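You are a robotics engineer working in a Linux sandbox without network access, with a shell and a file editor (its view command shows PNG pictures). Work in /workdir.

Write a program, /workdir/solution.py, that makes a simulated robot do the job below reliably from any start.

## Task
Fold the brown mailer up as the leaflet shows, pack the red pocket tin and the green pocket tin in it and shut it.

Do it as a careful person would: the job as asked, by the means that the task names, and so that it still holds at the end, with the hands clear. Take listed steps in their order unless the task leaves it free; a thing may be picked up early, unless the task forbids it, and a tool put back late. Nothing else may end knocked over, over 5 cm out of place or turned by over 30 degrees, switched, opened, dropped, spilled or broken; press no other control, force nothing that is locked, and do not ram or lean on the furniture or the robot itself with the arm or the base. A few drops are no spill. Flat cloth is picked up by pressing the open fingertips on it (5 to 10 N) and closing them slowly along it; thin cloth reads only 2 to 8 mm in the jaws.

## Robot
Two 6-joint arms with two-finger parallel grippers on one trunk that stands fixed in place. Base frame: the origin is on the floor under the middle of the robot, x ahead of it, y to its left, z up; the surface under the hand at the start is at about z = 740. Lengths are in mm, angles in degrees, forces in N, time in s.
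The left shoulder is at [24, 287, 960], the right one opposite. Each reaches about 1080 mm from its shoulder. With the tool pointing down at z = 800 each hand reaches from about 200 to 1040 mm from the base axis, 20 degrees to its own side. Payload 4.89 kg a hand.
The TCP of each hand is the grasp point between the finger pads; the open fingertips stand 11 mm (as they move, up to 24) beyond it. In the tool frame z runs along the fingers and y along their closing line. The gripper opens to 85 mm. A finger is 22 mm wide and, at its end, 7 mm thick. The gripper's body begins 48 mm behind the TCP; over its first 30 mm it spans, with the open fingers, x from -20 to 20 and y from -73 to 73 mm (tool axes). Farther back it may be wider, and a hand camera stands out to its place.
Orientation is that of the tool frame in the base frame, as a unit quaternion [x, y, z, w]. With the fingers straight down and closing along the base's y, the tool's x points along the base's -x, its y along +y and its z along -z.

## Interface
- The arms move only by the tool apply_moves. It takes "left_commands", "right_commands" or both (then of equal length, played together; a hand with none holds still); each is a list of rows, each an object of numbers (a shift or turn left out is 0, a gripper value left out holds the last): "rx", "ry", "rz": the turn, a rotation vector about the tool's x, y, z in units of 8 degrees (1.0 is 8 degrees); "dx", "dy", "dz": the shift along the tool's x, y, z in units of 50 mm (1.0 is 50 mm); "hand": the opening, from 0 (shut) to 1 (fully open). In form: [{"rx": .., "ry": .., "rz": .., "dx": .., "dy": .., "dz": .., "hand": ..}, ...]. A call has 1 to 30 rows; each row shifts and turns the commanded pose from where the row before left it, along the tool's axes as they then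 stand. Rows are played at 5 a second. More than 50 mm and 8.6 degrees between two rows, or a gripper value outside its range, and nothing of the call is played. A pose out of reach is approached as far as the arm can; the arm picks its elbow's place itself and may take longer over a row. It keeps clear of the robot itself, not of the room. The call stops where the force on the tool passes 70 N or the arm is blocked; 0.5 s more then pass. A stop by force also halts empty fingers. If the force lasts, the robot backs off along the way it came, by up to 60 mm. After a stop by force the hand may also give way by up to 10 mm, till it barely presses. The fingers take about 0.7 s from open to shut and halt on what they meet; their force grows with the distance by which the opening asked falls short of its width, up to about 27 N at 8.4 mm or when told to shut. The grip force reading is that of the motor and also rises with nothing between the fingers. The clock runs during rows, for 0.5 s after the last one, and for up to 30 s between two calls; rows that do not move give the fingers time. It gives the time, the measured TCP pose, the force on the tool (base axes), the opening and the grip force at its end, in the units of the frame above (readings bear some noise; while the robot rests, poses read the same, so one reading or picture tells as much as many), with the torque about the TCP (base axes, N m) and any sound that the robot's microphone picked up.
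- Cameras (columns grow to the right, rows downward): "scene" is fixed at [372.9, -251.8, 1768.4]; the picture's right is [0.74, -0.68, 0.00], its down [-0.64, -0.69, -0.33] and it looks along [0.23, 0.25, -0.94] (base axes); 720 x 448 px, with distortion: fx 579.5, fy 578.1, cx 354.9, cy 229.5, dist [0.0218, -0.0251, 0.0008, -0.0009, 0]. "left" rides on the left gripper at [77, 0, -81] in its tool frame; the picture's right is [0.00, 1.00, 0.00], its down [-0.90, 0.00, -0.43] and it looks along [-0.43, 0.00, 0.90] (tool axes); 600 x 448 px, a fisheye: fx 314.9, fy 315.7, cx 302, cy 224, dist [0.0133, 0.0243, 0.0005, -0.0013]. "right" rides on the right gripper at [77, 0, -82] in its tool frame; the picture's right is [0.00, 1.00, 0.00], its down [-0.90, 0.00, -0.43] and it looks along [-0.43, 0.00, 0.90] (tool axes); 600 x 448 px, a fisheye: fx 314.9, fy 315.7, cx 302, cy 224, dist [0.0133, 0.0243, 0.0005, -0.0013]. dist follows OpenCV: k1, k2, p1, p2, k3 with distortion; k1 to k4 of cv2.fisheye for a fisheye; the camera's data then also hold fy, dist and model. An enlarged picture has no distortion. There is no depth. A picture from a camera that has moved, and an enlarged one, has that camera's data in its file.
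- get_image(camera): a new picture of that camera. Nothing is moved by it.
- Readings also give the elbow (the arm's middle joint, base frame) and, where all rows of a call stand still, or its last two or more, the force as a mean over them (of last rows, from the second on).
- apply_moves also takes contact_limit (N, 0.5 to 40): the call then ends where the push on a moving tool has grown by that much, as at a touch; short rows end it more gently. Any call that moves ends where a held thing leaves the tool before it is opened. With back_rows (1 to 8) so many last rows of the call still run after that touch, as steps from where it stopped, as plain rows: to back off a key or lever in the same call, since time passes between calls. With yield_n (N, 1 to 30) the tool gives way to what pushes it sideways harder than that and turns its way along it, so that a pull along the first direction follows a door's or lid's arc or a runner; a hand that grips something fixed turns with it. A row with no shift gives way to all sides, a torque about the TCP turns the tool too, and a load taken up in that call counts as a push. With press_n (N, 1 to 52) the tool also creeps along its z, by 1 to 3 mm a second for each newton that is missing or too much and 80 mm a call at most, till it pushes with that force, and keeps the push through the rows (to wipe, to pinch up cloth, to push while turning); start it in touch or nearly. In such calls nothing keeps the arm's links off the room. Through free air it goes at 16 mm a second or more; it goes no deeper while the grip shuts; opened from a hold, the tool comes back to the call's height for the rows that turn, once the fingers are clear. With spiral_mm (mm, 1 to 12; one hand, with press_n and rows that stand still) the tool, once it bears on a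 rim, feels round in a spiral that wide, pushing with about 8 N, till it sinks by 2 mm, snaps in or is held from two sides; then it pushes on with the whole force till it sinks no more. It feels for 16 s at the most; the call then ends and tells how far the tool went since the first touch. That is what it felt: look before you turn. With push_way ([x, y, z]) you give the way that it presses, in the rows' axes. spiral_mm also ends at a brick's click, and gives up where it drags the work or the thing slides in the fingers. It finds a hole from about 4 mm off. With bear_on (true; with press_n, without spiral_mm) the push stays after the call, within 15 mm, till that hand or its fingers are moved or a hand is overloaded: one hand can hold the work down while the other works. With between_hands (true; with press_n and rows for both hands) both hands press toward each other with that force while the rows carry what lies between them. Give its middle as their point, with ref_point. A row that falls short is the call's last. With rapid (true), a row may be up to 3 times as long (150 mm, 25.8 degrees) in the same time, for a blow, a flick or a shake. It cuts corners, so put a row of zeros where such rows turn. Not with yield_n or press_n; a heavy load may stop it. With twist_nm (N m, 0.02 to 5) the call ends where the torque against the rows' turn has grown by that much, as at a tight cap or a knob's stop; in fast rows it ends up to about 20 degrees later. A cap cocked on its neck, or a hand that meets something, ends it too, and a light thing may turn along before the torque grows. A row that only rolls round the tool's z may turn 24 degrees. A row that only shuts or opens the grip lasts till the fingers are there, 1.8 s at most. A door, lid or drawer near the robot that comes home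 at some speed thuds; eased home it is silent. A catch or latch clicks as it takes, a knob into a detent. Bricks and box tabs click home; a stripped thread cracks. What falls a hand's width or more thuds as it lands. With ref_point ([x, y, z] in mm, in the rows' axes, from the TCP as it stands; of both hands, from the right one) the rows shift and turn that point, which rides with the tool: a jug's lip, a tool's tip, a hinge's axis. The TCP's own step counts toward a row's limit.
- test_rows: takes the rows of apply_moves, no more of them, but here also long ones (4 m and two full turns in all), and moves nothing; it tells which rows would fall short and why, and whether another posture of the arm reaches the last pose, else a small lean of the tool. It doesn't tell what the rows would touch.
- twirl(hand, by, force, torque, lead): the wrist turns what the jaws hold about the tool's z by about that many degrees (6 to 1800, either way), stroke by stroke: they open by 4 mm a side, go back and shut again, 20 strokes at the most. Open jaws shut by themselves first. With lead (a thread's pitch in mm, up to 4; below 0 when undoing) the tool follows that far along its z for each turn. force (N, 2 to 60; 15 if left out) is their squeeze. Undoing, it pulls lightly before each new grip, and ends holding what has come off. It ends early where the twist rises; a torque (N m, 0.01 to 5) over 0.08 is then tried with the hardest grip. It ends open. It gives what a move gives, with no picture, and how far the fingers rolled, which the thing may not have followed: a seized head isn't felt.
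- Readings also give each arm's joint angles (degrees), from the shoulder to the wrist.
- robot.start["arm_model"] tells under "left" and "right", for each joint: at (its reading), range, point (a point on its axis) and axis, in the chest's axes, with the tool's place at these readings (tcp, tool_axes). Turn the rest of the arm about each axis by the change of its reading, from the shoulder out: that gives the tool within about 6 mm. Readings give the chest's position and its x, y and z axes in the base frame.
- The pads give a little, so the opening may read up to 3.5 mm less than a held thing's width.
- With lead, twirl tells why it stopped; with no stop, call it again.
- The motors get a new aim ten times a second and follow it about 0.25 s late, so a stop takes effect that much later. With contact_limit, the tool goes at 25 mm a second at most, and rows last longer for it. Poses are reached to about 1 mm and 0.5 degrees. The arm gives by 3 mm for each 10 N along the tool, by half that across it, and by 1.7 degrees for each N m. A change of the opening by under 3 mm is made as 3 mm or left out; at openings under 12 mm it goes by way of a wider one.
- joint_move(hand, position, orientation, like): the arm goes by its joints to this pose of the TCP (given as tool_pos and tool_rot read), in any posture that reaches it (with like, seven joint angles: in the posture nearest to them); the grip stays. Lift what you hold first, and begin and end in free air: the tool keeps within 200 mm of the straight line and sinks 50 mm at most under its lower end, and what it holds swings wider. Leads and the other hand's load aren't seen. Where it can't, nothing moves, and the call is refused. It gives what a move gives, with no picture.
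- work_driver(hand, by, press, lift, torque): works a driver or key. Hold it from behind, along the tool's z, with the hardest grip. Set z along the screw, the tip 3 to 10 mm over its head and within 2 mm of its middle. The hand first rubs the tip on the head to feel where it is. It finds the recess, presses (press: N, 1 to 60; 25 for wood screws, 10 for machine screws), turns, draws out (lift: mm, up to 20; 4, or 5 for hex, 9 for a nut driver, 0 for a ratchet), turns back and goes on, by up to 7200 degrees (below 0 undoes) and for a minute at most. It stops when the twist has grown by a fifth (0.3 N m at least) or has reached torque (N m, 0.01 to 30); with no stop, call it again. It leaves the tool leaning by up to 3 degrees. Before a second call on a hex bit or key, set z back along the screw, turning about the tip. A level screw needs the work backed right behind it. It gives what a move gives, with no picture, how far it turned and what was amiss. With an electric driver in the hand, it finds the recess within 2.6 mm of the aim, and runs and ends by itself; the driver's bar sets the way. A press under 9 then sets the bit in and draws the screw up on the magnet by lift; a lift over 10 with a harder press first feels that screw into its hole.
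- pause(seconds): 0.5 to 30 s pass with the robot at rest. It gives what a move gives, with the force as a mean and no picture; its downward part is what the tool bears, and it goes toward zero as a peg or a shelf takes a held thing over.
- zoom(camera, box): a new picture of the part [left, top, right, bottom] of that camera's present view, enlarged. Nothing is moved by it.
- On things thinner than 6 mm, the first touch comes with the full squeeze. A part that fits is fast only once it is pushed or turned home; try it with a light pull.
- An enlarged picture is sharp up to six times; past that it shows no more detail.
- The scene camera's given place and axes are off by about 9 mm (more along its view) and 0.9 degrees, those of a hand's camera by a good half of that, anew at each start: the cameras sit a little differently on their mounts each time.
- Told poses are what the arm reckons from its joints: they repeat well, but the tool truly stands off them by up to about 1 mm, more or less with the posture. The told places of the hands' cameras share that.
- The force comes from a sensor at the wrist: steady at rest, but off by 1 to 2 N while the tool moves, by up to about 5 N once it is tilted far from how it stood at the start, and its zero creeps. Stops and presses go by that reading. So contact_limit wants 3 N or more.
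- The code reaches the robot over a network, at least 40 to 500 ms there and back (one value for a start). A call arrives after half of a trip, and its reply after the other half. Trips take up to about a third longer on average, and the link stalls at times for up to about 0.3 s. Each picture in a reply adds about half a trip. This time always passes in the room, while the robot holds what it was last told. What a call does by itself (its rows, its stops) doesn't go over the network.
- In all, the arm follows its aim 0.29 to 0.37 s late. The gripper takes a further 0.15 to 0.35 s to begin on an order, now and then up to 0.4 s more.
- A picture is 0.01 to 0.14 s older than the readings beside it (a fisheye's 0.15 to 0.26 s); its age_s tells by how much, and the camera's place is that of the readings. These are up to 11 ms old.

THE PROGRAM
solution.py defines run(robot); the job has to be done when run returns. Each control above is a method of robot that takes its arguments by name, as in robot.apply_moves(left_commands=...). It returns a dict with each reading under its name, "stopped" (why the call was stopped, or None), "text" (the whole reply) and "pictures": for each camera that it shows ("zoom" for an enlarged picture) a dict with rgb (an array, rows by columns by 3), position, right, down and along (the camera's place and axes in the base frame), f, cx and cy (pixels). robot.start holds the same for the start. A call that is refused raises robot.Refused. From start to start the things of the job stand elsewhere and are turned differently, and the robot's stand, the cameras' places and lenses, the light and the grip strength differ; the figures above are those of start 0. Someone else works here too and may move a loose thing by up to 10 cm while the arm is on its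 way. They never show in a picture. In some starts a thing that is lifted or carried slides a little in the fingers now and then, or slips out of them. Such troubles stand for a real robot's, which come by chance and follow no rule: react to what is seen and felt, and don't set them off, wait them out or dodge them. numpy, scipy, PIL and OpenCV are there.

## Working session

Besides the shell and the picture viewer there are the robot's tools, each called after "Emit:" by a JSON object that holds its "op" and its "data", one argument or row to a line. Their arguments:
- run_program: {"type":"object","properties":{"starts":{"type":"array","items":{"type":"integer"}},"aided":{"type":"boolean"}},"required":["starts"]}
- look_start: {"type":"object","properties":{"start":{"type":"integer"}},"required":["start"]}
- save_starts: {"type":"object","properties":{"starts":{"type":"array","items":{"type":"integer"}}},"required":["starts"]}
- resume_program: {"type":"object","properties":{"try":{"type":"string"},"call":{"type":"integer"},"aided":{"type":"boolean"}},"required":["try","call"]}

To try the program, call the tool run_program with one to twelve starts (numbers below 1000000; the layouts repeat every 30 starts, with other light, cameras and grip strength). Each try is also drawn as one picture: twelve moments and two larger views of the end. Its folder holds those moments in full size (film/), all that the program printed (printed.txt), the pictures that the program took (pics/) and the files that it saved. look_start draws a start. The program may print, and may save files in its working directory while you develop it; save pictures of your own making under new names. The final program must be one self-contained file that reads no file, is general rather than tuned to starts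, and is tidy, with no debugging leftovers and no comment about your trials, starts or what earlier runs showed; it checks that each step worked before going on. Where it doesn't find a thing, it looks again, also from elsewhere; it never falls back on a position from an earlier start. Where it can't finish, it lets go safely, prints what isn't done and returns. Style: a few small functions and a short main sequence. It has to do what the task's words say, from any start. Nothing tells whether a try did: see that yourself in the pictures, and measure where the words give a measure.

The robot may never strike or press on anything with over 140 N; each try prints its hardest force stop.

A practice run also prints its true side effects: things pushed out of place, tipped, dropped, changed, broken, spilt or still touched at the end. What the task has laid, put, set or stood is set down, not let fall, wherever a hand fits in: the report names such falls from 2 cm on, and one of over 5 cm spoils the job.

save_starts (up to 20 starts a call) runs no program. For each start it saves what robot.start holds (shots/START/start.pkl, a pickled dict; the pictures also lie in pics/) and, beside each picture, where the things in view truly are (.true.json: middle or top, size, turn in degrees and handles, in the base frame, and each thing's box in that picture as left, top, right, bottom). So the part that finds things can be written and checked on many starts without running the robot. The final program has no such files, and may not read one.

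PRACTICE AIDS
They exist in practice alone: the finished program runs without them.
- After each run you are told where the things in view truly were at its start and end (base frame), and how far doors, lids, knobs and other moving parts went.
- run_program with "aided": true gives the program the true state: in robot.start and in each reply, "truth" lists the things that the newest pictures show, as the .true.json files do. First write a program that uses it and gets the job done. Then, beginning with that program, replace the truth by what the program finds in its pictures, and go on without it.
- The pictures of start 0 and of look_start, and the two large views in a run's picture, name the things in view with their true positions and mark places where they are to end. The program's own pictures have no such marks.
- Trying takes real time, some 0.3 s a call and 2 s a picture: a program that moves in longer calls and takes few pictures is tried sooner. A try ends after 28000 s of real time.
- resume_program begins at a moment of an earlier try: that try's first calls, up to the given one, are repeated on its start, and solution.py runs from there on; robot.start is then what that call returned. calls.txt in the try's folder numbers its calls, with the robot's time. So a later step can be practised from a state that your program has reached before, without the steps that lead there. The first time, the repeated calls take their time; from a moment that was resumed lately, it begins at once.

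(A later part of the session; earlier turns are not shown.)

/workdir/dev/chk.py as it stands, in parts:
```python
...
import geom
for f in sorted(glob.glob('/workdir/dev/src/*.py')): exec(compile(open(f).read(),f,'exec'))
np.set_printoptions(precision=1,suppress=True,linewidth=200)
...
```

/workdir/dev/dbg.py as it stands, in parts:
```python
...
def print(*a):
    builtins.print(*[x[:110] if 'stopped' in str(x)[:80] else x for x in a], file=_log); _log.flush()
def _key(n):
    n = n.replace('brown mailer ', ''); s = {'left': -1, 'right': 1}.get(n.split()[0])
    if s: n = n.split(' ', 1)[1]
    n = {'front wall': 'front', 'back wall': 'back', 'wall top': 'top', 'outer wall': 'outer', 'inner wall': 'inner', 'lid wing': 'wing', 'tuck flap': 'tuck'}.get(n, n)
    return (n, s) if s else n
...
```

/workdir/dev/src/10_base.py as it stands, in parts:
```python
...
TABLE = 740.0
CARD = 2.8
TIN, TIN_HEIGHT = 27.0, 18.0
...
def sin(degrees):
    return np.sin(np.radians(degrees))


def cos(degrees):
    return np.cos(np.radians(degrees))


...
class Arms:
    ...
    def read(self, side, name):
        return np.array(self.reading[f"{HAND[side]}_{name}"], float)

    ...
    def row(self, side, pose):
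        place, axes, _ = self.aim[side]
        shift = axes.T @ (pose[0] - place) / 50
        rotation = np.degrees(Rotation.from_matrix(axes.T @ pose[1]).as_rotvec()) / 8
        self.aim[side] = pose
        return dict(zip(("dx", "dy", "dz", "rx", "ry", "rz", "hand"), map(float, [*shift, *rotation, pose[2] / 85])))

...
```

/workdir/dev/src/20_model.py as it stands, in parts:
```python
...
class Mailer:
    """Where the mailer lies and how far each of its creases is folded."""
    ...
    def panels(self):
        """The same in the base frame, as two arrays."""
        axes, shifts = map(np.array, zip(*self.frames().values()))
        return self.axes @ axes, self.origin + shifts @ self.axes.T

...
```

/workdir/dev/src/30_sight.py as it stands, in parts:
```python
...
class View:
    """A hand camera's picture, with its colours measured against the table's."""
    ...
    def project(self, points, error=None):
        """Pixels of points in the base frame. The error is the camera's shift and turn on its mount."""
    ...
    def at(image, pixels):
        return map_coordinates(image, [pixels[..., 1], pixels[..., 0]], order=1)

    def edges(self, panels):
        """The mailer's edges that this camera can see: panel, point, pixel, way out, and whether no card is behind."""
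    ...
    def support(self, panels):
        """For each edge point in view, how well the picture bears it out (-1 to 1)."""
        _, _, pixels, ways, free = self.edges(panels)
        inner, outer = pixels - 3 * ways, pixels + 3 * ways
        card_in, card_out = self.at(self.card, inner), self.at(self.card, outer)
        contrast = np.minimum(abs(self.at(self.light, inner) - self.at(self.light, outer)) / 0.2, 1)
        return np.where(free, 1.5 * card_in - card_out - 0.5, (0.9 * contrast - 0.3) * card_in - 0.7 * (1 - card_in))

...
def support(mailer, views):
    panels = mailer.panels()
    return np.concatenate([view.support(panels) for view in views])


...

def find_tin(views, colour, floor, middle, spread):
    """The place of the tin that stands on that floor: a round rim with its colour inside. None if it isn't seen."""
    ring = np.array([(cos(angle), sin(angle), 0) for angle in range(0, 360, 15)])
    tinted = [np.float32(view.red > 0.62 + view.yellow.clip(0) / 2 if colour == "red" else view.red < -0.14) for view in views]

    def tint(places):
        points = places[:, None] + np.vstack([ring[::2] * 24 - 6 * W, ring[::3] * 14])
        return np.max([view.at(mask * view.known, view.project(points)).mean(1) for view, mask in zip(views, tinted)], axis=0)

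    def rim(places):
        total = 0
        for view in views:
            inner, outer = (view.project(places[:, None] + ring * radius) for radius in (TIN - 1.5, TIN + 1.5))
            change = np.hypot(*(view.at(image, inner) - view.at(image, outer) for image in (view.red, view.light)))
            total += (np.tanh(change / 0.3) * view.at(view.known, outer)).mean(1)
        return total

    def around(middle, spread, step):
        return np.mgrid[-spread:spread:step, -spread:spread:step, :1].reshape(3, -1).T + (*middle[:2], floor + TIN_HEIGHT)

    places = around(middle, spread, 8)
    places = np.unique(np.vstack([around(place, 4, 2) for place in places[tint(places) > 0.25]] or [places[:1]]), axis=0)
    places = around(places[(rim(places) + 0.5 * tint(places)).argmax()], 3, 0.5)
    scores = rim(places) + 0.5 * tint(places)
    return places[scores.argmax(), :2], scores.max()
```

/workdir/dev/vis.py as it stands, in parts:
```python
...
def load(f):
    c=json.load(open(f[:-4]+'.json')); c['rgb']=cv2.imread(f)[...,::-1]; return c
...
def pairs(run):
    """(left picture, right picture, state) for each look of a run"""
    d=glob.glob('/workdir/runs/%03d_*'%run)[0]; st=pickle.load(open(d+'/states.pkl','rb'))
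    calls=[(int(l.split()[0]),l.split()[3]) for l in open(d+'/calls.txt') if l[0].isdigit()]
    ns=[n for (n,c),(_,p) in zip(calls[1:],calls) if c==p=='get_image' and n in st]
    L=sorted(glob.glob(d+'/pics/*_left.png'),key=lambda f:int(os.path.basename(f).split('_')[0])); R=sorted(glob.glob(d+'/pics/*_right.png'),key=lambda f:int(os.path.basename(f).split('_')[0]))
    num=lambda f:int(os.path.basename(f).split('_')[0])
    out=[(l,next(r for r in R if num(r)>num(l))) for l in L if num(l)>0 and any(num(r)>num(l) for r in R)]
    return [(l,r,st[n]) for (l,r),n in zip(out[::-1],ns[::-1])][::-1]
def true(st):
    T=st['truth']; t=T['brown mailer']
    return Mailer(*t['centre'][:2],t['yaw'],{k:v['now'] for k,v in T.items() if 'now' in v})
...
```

```bash
cd /workdir; cat > tmp/e.py <<'E'
import pickle,numpy as np
from scipy.spatial.transform import Rotation as R
np.set_printoptions(precision=2,suppress=True)
L=pickle.load(open('runs/039_start8/looks.pkl','rb'))
ref={}
for l in L[:30:2]+L[30::6]:
    out='%d %s'%(l['n'],l['why'][:4])
    for s,c in zip((1,-1),l['cams']):
        p,A,_=l['aim'][s]; C=np.column_stack([c[k] for k in('right','down','along')])
        M=A.T@C; t=A.T@(np.array(c['position'])-p)
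        ref.setdefault(s,(M,t))
        out+='  %s %s'%(A@np.degrees(R.from_matrix(M@ref[s][0].T).as_rotvec()),A@(t-ref[s][1]))
    print(out)
E
python3 tmp/e.py; sed -n '14,30p' runs/039_start8/full.txt | sed -E 's/\|.*\|//' | cut -c1-100
```

```text
38 in_p  [ 0.  0. -0.] [0. 0. 0.]  [-0. -0.  0.] [0. 0. 0.]
49 in_p  [-0.15 -0.24 -0.1 ] [-0.37 -0.88 -1.09]  [ 0.14  0.37 -0.17] [ 0.41 -0.36 -0.48]
63 in_p  [-0.02 -0.15 -0.04] [-0.76 -1.1  -0.69]  [ 0.27  0.1  -0.21] [ 0.4  -1.79  0.11]
74 in_p  [-0.03 -0.15 -0.04] [-0.38 -1.44 -0.69]  [0.18 0.08 0.05] [ 0.25 -2.11  0.22]
94 in_p  [ 0.03 -0.07 -0.21] [-0.78 -0.85 -0.79]  [ 0.25  0.08 -0.16] [ 0.43 -2.49  0.44]
109 in_p  [-0.02  0.04 -0.2 ] [-0.75 -0.83 -0.59]  [ 0.19  0.15 -0.14] [ 0.07 -1.47 -0.78]
123 in_p  [ 0.04 -0.01 -0.12] [ 0.09 -0.8  -1.19]  [ 0.14  0.04 -0.18] [ 0.3  -1.08 -0.72]
137 in_p  [ 0.23 -0.11  0.07] [-0.23 -1.03 -1.5 ]  [ 0.01  0.07 -0.  ] [ 0.93 -2.27 -0.01]
151 in_p  [-0.01 -0.08 -0.02] [ 0.68 -0.56 -0.7 ]  [ 0.02  0.06 -0.41] [ 1.54 -0.93  0.09]
165 in_p  [ 0.04 -0.33  0.06] [ 0.32 -1.37 -1.19]  [0.31 0.03 0.  ] [ 1.35 -3.14  0.75]
181 in_p  [ 0.17 -0.33  0.05] [-0.27 -0.5  -0.48]  [ 0.11  0.25 -0.27] [ 2.81 -1.39  0.49]
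197 in_p  [-0.08 -0.38  0.03] [-0.13 -0.58 -1.59]  [ 0.46  0.04 -0.19] [ 1.57 -3.56  0.93]
217 in_p  [ 0.14 -0.25  0.11] [ 1.26 -1.11 -1.28]  [ 0.43  0.26 -0.21] [ 2.38 -2.29  1.09]
232 pick  [ 0.1  -0.22 -0.14] [ 0.67 -0.97 -1.59]  [0.35 0.05 0.1 ] [ 1.92 -1.06  0.79]
243 look  [ 0.12 -0.21 -0.12] [ 0.83 -0.73 -1.69]  [0.47 0.21 0.13] [ 2.72 -2.66  0.69]
251 look  [-0.14 -0.16  0.24] [ 0.83 -1.03 -0.94]  [ 0.35  0.08 -0.13] [ 1.94 -2.42  0.97]
283 in_p  [ 0.12 -0.18  0.1 ] [ 0.38 -1.36 -1.89]  [ 0.06  0.07 -0.07] [ 2.65 -1.27  0.93]
323 in_p  [ 0.01 -0.14 -0.35] [ 0.41  0.43 -1.89]  [ 0.38 -0.01 -0.2 ] [ 2.36 -1.72  0.49]
361 in_p  [-0.23 -0.58 -0.19] [-0.45  0.39 -2.09]  [ 0.19 -0.18 -0.11] [ 1.86 -1.44 -0.59]
#56 step_back  L[1 -1 2] e[3 0 0] w0 R[-1 1 -1] e[0 0 0] w0
#60 take  L[1 0 0] e[2 0 0] w30 R[0 1 0] e[0 0 0] w0
   in place 0.80 0.74
#64 take  L[1 -1 1] e[1 0 0] w3 R[0 1 0] e[0 0 0] w0
#65 carry_back  L[1 -1 1] e[2 0 0] w3 R[0 1 0] e[0 0 0] w0
#66 let_go  L[1 -1 0] e[1 0 0] w30 R[0 1 0] e[0 0 0] w0
#67 step_back  L[1 -2 1] e[2 0 0] w0 R[-1 0 0] e[0 1 0] w0
#71 take  L[1 0 0] e[2 0 0] w30 R[0 1 0] e[1 0 0] w0
   in place 0.82 0.73
#75 take  L[1 0 1] e[2 0 0] w3 R[0 0 0] e[0 0 0] w0
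#76 get_under  L[2 -1 1] e[2 0 0] w3 R[0 0 0] e[0 0 0] w0
#77 get_under  L[2 -1 1] e[2 1 0] w3 R[1 0 -1] e[0 1 0] w0
#78 get_under  L[2 -1 1] e[2 0 0] w3 R[1 0 -1] e[0 1 1] w0
#79 get_under  L[2 -1 1] e[2 0 0] w3 R[0 0 -1] e[0 1 1] w0
#80 get_under  L[-1 -2 5] e[1 0 2] w3 R[1 0 -1] e[1 0 1] w0
#81 let_go  L[1 -1 0] e[2 0 0] w30 R[0 0 -1] e[0 0 0] w0
#82 press  L[0 0 0] e[2 0 0] w0 R[0 0 -1] e[0 1 0] w0
```

```bash
cd /workdir; cat > dev/off.py <<'E'
import sys,glob,pickle,numpy as np,cv2
for f in sorted(glob.glob('/workdir/dev/src/*.py')): exec(compile(open(f).read(),f,'exec'))
np.set_printoptions(precision=1,suppress=True,linewidth=200)
def looks(run):
    d=glob.glob('/workdir/runs/'+run+'*')[0]
    for l in pickle.load(open(d+'/looks.pkl','rb')):
        l['dir']=d; yield l
def views_of(l,errors=None):
    errors=l['more']['errors'] if errors is None else errors
    return [View(dict(c,rgb=cv2.imread('%s/v%d%s.png'%(l['dir'],l['n'],k))[...,::-1]),e) for c,k,e in zip(l['cams'],'rl',errors)]
def true_of(l):
    t=l['truth']['brown mailer']; return Mailer(t['centre'][0],t['centre'][1],t['yaw'],{k:v['now'] for k,v in l['truth'].items() if 'now' in v})
def mine(l): return Mailer(*l['mailer'])
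def drawn(v,m,col=(0,255,0)):
    im=np.ascontiguousarray(v.camera['rgb'][...,::-1]); P=m.panels(); px=v.edges(P)[2]; s=v.support(P)
    for p,q in zip(px,s): cv2.circle(im,tuple(np.int32(np.round(p))),1,col if q>0.3 else (0,0,255),-1)
    return im
E
cat > tmp/t1.py <<'E'
exec(open('/workdir/dev/off.py').read())
import time
for run in ('036_start3','037_start3','038_start15','038_start4','038_start8','039_start8'):
    try: L=list(looks(run))
    except Exception as e: print(run,e); continue
    err=L[-1]['more']['errors']; out=''
    for l in [l for l in L if l['why']!='in_place'][:7]:
        v=views_of(l,err)
        for c in ('red','green'):
            t=l['truth'].get(c+' pocket tin')
            if not t: continue
            p,s=find_tin(v,c,TABLE,(750,0),560); out+=' %s%.0f/%.1f'%(c[0],np.linalg.norm(p-t['centre'][:2]),s)
        out+=' |'
    print(run,out)
E
python3 tmp/t1.py; python3 - <<'E'
import pickle,numpy as np
L=pickle.load(open('/workdir/tmp/layouts.pkl','rb'))
for k,(e,x,y,yaw,t) in sorted(L.items()): print(k,e,round(x),round(y),round(yaw),np.round(np.array(list(t.values()) if isinstance(t,dict) else t)[:,:2]).astype(int).tolist(),end=' ; ')
E
```

```text
036_start3  r3/1.7 g3/1.3 | r15/0.9 g11/0.9 | r7/1.2 g2/1.5 | r4/1.7 g2/1.7 | r3/0.9 g1/1.9 | r3/1.7 g5/1.3 | r15/0.9 g739/0.5 |
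037_start3  r3/1.7 g2/1.4 | r14/0.9 g2/0.7 | r6/1.2 g2/1.6 | r3/1.7 g3/1.6 | r3/0.9 g0/1.9 | r3/1.7 g6/1.3 | r14/0.9 g720/0.5 |
038_start15  r6/1.8 g6/1.3 | r1/1.3 g636/0.9 | r4/2.0 g7/1.2 | r5/2.1 g8/1.4 | r4/2.1 g8/1.1 | r3/1.5 g1/1.3 | r6/1.8 g7/1.3 |
038_start4  r4/1.9 g9/1.1 | r3/1.6 g667/1.0 | r2/2.1 g12/0.8 | r2/2.1 g9/1.6 | r2/2.1 g9/1.3 | r1/2.1 g9/1.3 | r1/2.1 g9/1.3 |
038_start8  r4/2.0 g12/1.0 | r6/1.4 g455/0.0 | r12/1.2 g9/0.9 | r5/2.0 g10/1.1 | r3/2.0 g10/0.5 | r3/1.6 g10/1.1 | r6/1.7 g10/1.1 |
039_start8  r5/1.9 g9/1.2 | r5/1.6 g10/1.2 | r6/1.6 g11/1.2 | r5/1.6 g10/1.2 | r4/1.3 g10/1.2 | r3/1.5 g10/1.2 | r5/1.7 g10/1.1 |
0 418.0 563 -28 -121 [[542, 268], [707, -410]] ; 1 418.0 568 43 -101 [[762, 253], [574, -253]] ; 2 468.0 725 -104 61 [[692, 136], [680, -421]] ; 3 468.0 686 27 116 [[665, 370], [809, -196]] ; 4 562.0 749 41 101 [[852, 238], [766, -309]] ; 5 520.0 747 -26 119 [[805, 266], [733, -279]] ; 6 522.0 704 28 89 [[789, 329], [983, -216]] ; 7 422.0 584 15 -82 [[674, 319], [747, -148]] ; 8 368.0 554 1 -127 [[744, 230], [615, -408]] ; 9 468.0 554 -14 -87 [[617, 267], [742, -205]] ; 10 470.0 623 -65 -105 [[699, 201], [781, -359]] ; 11 418.0 531 48 -98 [[692, 295], [702, -192]] ; 12 422.0 553 -131 -104 [[658, 168], [614, -376]] ; 13 368.0 537 -117 -126 [[698, 253], [581, -511]] ; 14 476.0 748 12 77 [[766, 469], [652, -271]] ; 15 518.0 697 13 23 [[777, 303], [768, -293]] ; 16 412.0 523 -44 -71 [[668, 372], [814, -105]] ; 17 472.0 700 -68 2 [[781, 328], [704, -285]] ; 18 514.0 709 -62 171 [[818, 203], [853, -332]] ; 19 None 550 48 -127 [[643, 329], [797, -195]] ; 20 None 518 72 -110 [[706, 302], [598, -289]] ; 21 516.0 691 45 -125 [[887, 328], [864, -286]] ; 22 524.0 694 51 -153 [[756, 318], [665, -464]] ; 23 560.0 754 91 -64 [[821, 391], [865, -353]] ; 24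 466.0 600 51 -64 [[615, 317], [684, -269]] ; 25 516.0 716 23 -172 [[612, 357], [963, -282]] ; 26 566.0 737 -63 27 [[907, 304], [876, -253]] ; 27 516.0 645 -117 -94 [[658, 174], [745, -329]] ; 28 466.0 605 73 -76 [[875, 404], [836, -212]] ; 29 422.0 613 -26 146 [[527, 215], [608, -448]] ; 
```

```bash
cd /workdir; cat > tmp/t2.py <<'E'
exec(open('/workdir/dev/off.py').read())
rows=[]
for run in ('037_start3','038_start15','038_start4','038_start8'):
    L=list(looks(run)); err=L[-1]['more']['errors']; row=[]
    ls=[L[0],L[1]]+[l for l in L if l['why']=='pick_up'][:2]
    for l in ls:
        v=views_of(l,err)
        for c in ('red','green'):
            t=np.array(l['truth'][c+' pocket tin']['centre'])
            best=min(v,key=lambda w:np.linalg.norm(w.project(t)-(300,200))+(np.linalg.norm(t-w.eye) if l['why']=='pick_up' else 0))
            p=best.project(t); r=max(30,315*45/np.linalg.norm(t-best.eye))
            M=np.array([[60/r,0,60-p[0]*60/r],[0,60/r,60-p[1]*60/r]])
            row.append(cv2.warpAffine(np.ascontiguousarray(best.camera['rgb'][...,::-1]),M,(120,120)))
    rows.append(np.hstack(row+[row[0]*0]*(8-len(row))))
cv2.imwrite('tmp/m.png',np.vstack(rows))
E
python3 tmp/t2.py
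```

```text
(no output)
```

View /workdir/tmp/m.png

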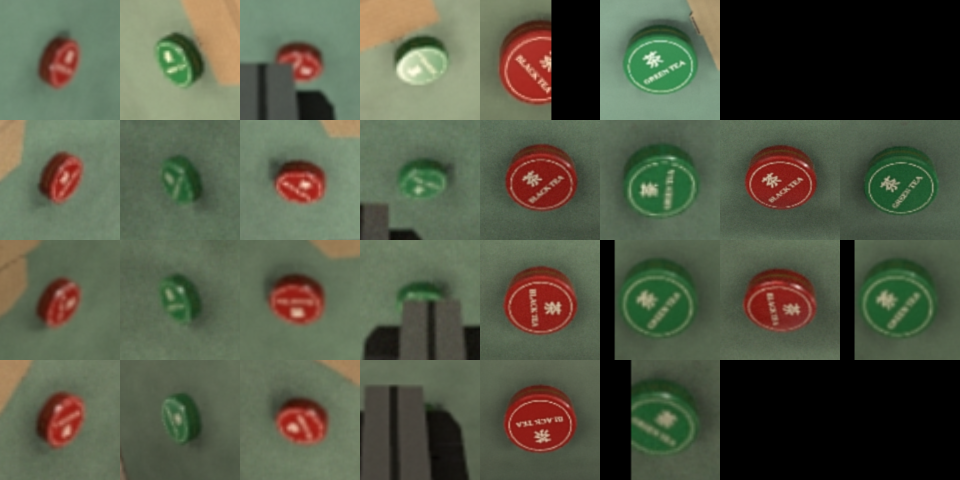

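```bash
cd /workdir; python3 - <<'E'
import re
p='dev/src/30_sight.py'; s=open(p).read()
i=s.index('def find_tin')
s=s[:i]+'''def find_tin(views, colour, floor, middle, spread):
    """The place of the tin that stands on that floor: a round outline with its colour inside. None if it isn't seen."""
    ring = np.array([(cos(angle), sin(angle), 0) for angle in range(0, 360, 15)])
    masks = [view.known * np.float32(view.red > 0.62 + view.yellow.clip(0) / 2 if colour == "red" else view.red < -0.14)
             for view in views]

    def tint(places):
        points = places[:, None] + np.vstack([ring[::2] * 24 - 6 * W, ring[::3] * 14])
        return np.array([view.at(mask, view.project(points)).mean(1) for view, mask in zip(views, masks)])

    def outline(view, places):
        sight = (view.eye - places)[:, None]
        foot = places[:, None] - TIN_HEIGHT * W * ((sight * ring).sum(2, keepdims=True) > TIN)
        blur = np.maximum(1.5, np.linalg.norm(sight, axis=2, keepdims=True) / 200)
        inner, outer = (view.project(foot + ring * (TIN + way * blur)) for way in (-1, 1))
        change = np.hypot(*(view.at(image, inner) - view.at(image, outer) for image in (view.red, view.light)))
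        return (np.tanh(change / 0.3) * view.at(view.known, inner) * view.at(view.known, outer)).mean(1)

    def match(places):
        return np.minimum(tint(places) + 0.5, 1) * [outline(view, places) for view in views]

    def around(middle, spread, step):
        return np.mgrid[-spread:spread:step, -spread:spread:step, :1].reshape(3, -1).T + (*middle[:2], floor + TIN_HEIGHT)

    places = around(middle, spread, 8)
    for spread, step, best in ((4, 2, 60), (3, 0.5, 1)):
        places = places[tint(places).max(0) > 0.25]
        if not len(places):
            return None
        places = np.vstack([around(place, spread, step) for place in places[match(places).sum(0).argsort()[-best:]]])
    scores = match(places)
    best = scores.sum(0).argmax()
    return places[best, :2], scores[:, best].max()
'''
open(p,'w').write(s)
E
cat > tmp/t1.py <<'E'
exec(open('/workdir/dev/off.py').read())
import time
def blot(v,t):
    v=copy.copy(v); p=v.project(np.array(t,float)); r=int(315*45/np.linalg.norm(t-v.eye))
    for k in ('red','yellow'):
        a=getattr(v,k).copy(); cv2.circle(a,tuple(np.int32(p)),r+4,0,-1); setattr(v,k,a)
    return v
for run in ('037_start3','038_start15','038_start4','039_start8'):
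    L=list(looks(run)); err=L[-1]['more']['errors']; out=''; neg=[]
    for l in [l for l in L if l['why']!='in_place'][:7]+[l for l in L if l['n'] in (232,251,267,271,279,293) and '039' in run]:
        v=views_of(l,err)
        for c in ('red','green'):
            t=l['truth'].get(c+' pocket tin')
            if not t: continue
            inb=t['centre'][2]>750.5; a=(TABLE+CARD,true_of(l).origin,64) if inb else (TABLE,(750,0),560)
            g=find_tin(v,c,*a); out+=' %s%s'%(c[0].upper() if inb else c[0],'-' if g is None else '%.0f/%.2f'%(np.linalg.norm(g[0]-t['centre'][:2]),g[1]))
            g=find_tin([blot(w,np.array(t['centre'])) for w in v],c,*a); neg.append('-' if g is None else '%s%.2f'%(c[0],g[1]))
        out+=' |'
    print(run,out,'\n  neg',*neg)
E
python3 tmp/t1.py
```

```text
037_start3  r2/0.89 g2/0.77 | r4/0.59 g2/0.59 | r2/0.85 g2/0.69 | r2/0.90 g2/0.75 | r2/0.61 g0/0.82 | r2/0.90 g1/0.69 | r2/0.70 g726/0.31 | 
  neg - - r0.46 g0.32 - - - - r0.34 - - - r0.46 g0.31
038_start15  r3/0.92 g2/0.60 | r3/0.95 g637/0.49 | r2/0.87 g2/0.56 | r2/0.95 g2/0.63 | r2/0.92 g2/0.64 | r1/0.90 g2/0.80 | r2/0.91 g1/0.63 | 
  neg - g0.34 - g0.49 - - - - - - r0.13 - - -
038_start4  r3/0.90 g3/0.64 | r2/0.93 g682/0.70 | r2/0.93 g3/0.54 | r2/0.93 g1/0.73 | r2/0.93 g1/0.72 | r2/0.90 g1/0.72 | r2/0.93 g1/0.72 | 
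  neg - g0.62 - g0.70 - - - - - - - - - -
039_start8  r0/0.92 g5/0.62 | r1/0.88 g7/0.59 | r1/0.89 g5/0.63 | r1/0.87 g8/0.57 | r2/0.64 g4/0.64 | r2/0.66 g4/0.65 | r1/0.88 g4/0.64 | r1/0.95 g7/0.25 | R2/0.87 g0/0.65 | R2/0.89 g1/0.64 | R2/0.76 g2/0.75 | R0/0.85 G1/0.84 | R3/0.87 G3/0.82 | 
  neg - g0.42 - g0.54 - g0.49 - g0.35 - g0.36 - g0.37 - g0.35 - - - - - - - - - - - -
```

```bash
cd /workdir; python3 - <<'E'
p='dev/src/30_sight.py'; s=open(p).read()
s=s.replace('''    scores = match(places)
    best = scores.sum(0).argmax()
    return places[best, :2], scores[:, best].max()
''','''    scores = match(places).sum(0)
    return places[scores.argmax(), :2], scores.max()
''')
open(p,'w').write(s)
E
cat > tmp/t3.py <<'E'
exec(open('/workdir/tmp/t1.py').read().split('for run in')[0])
for run in ('037_start3','038_start15','038_start4','039_start8'):
    L=list(looks(run)); err=L[-1]['more']['errors']; out=''
    v=[w for l in L[:3] for w in views_of(l,err)]; l=L[2]
    for c in ('red','green'):
        t=np.array(l['truth'][c+' pocket tin']['centre']); a=(TABLE,(750,0),560); t0=time.time()
        g=find_tin(v,c,*a); out+=' %s%.0f/%.2f (%.1fs)'%(c[0],np.linalg.norm(g[0]-t[:2]),g[1],time.time()-t0)
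        g=find_tin([blot(w,t) for w in v],c,*a); out+=' neg %s'%(g,)
    print(run,out,{k:(v['centre'],v['size'],v['yaw']) for k,v in l['truth'].items() if 'leaf' in str(k)})
E
python3 tmp/t3.py; python3 - <<'E'
import json,glob,pickle,numpy as np
L=pickle.load(open('/workdir/tmp/layouts.pkl','rb'))
for k in range(30):
    for f in glob.glob('/workdir/shots/%d/pics/*scene*.true.json'%k)[:1]:
        d=json.load(open(f)); d=d if isinstance(d,list) else d.get('things',d)
        for t in d:
            if 'leaf' in t['name']: print(k,round(t['centre'][0]-(L[k][0] or 370)),round(t['centre'][1]),round(t['yaw']),end=' ; ')
E
```

```text
037_start3  r2/2.94 (0.3s) neg (array([1246.5, -184.5]), np.float32(0.5769387)) g1/2.57 (0.3s) neg (array([290.5, 213.5]), np.float32(0.48784173)) {}
038_start15  r2/4.13 (0.3s) neg None g2/2.39 (0.3s) neg (array([214.5,  22. ]), np.float32(0.781135)) {}
038_start4  r2/4.72 (0.3s) neg None g2/1.45 (0.3s) neg (array([ 537.5, -104. ]), np.float32(1.0735236)) {}
039_start8  r0/2.00 (0.2s) neg None g8/1.16 (0.3s) neg (array([ 366., -160.]), np.float32(0.9998352)) {}
19 617 -34 -91 ; 20 529 195 -79 ; 
```

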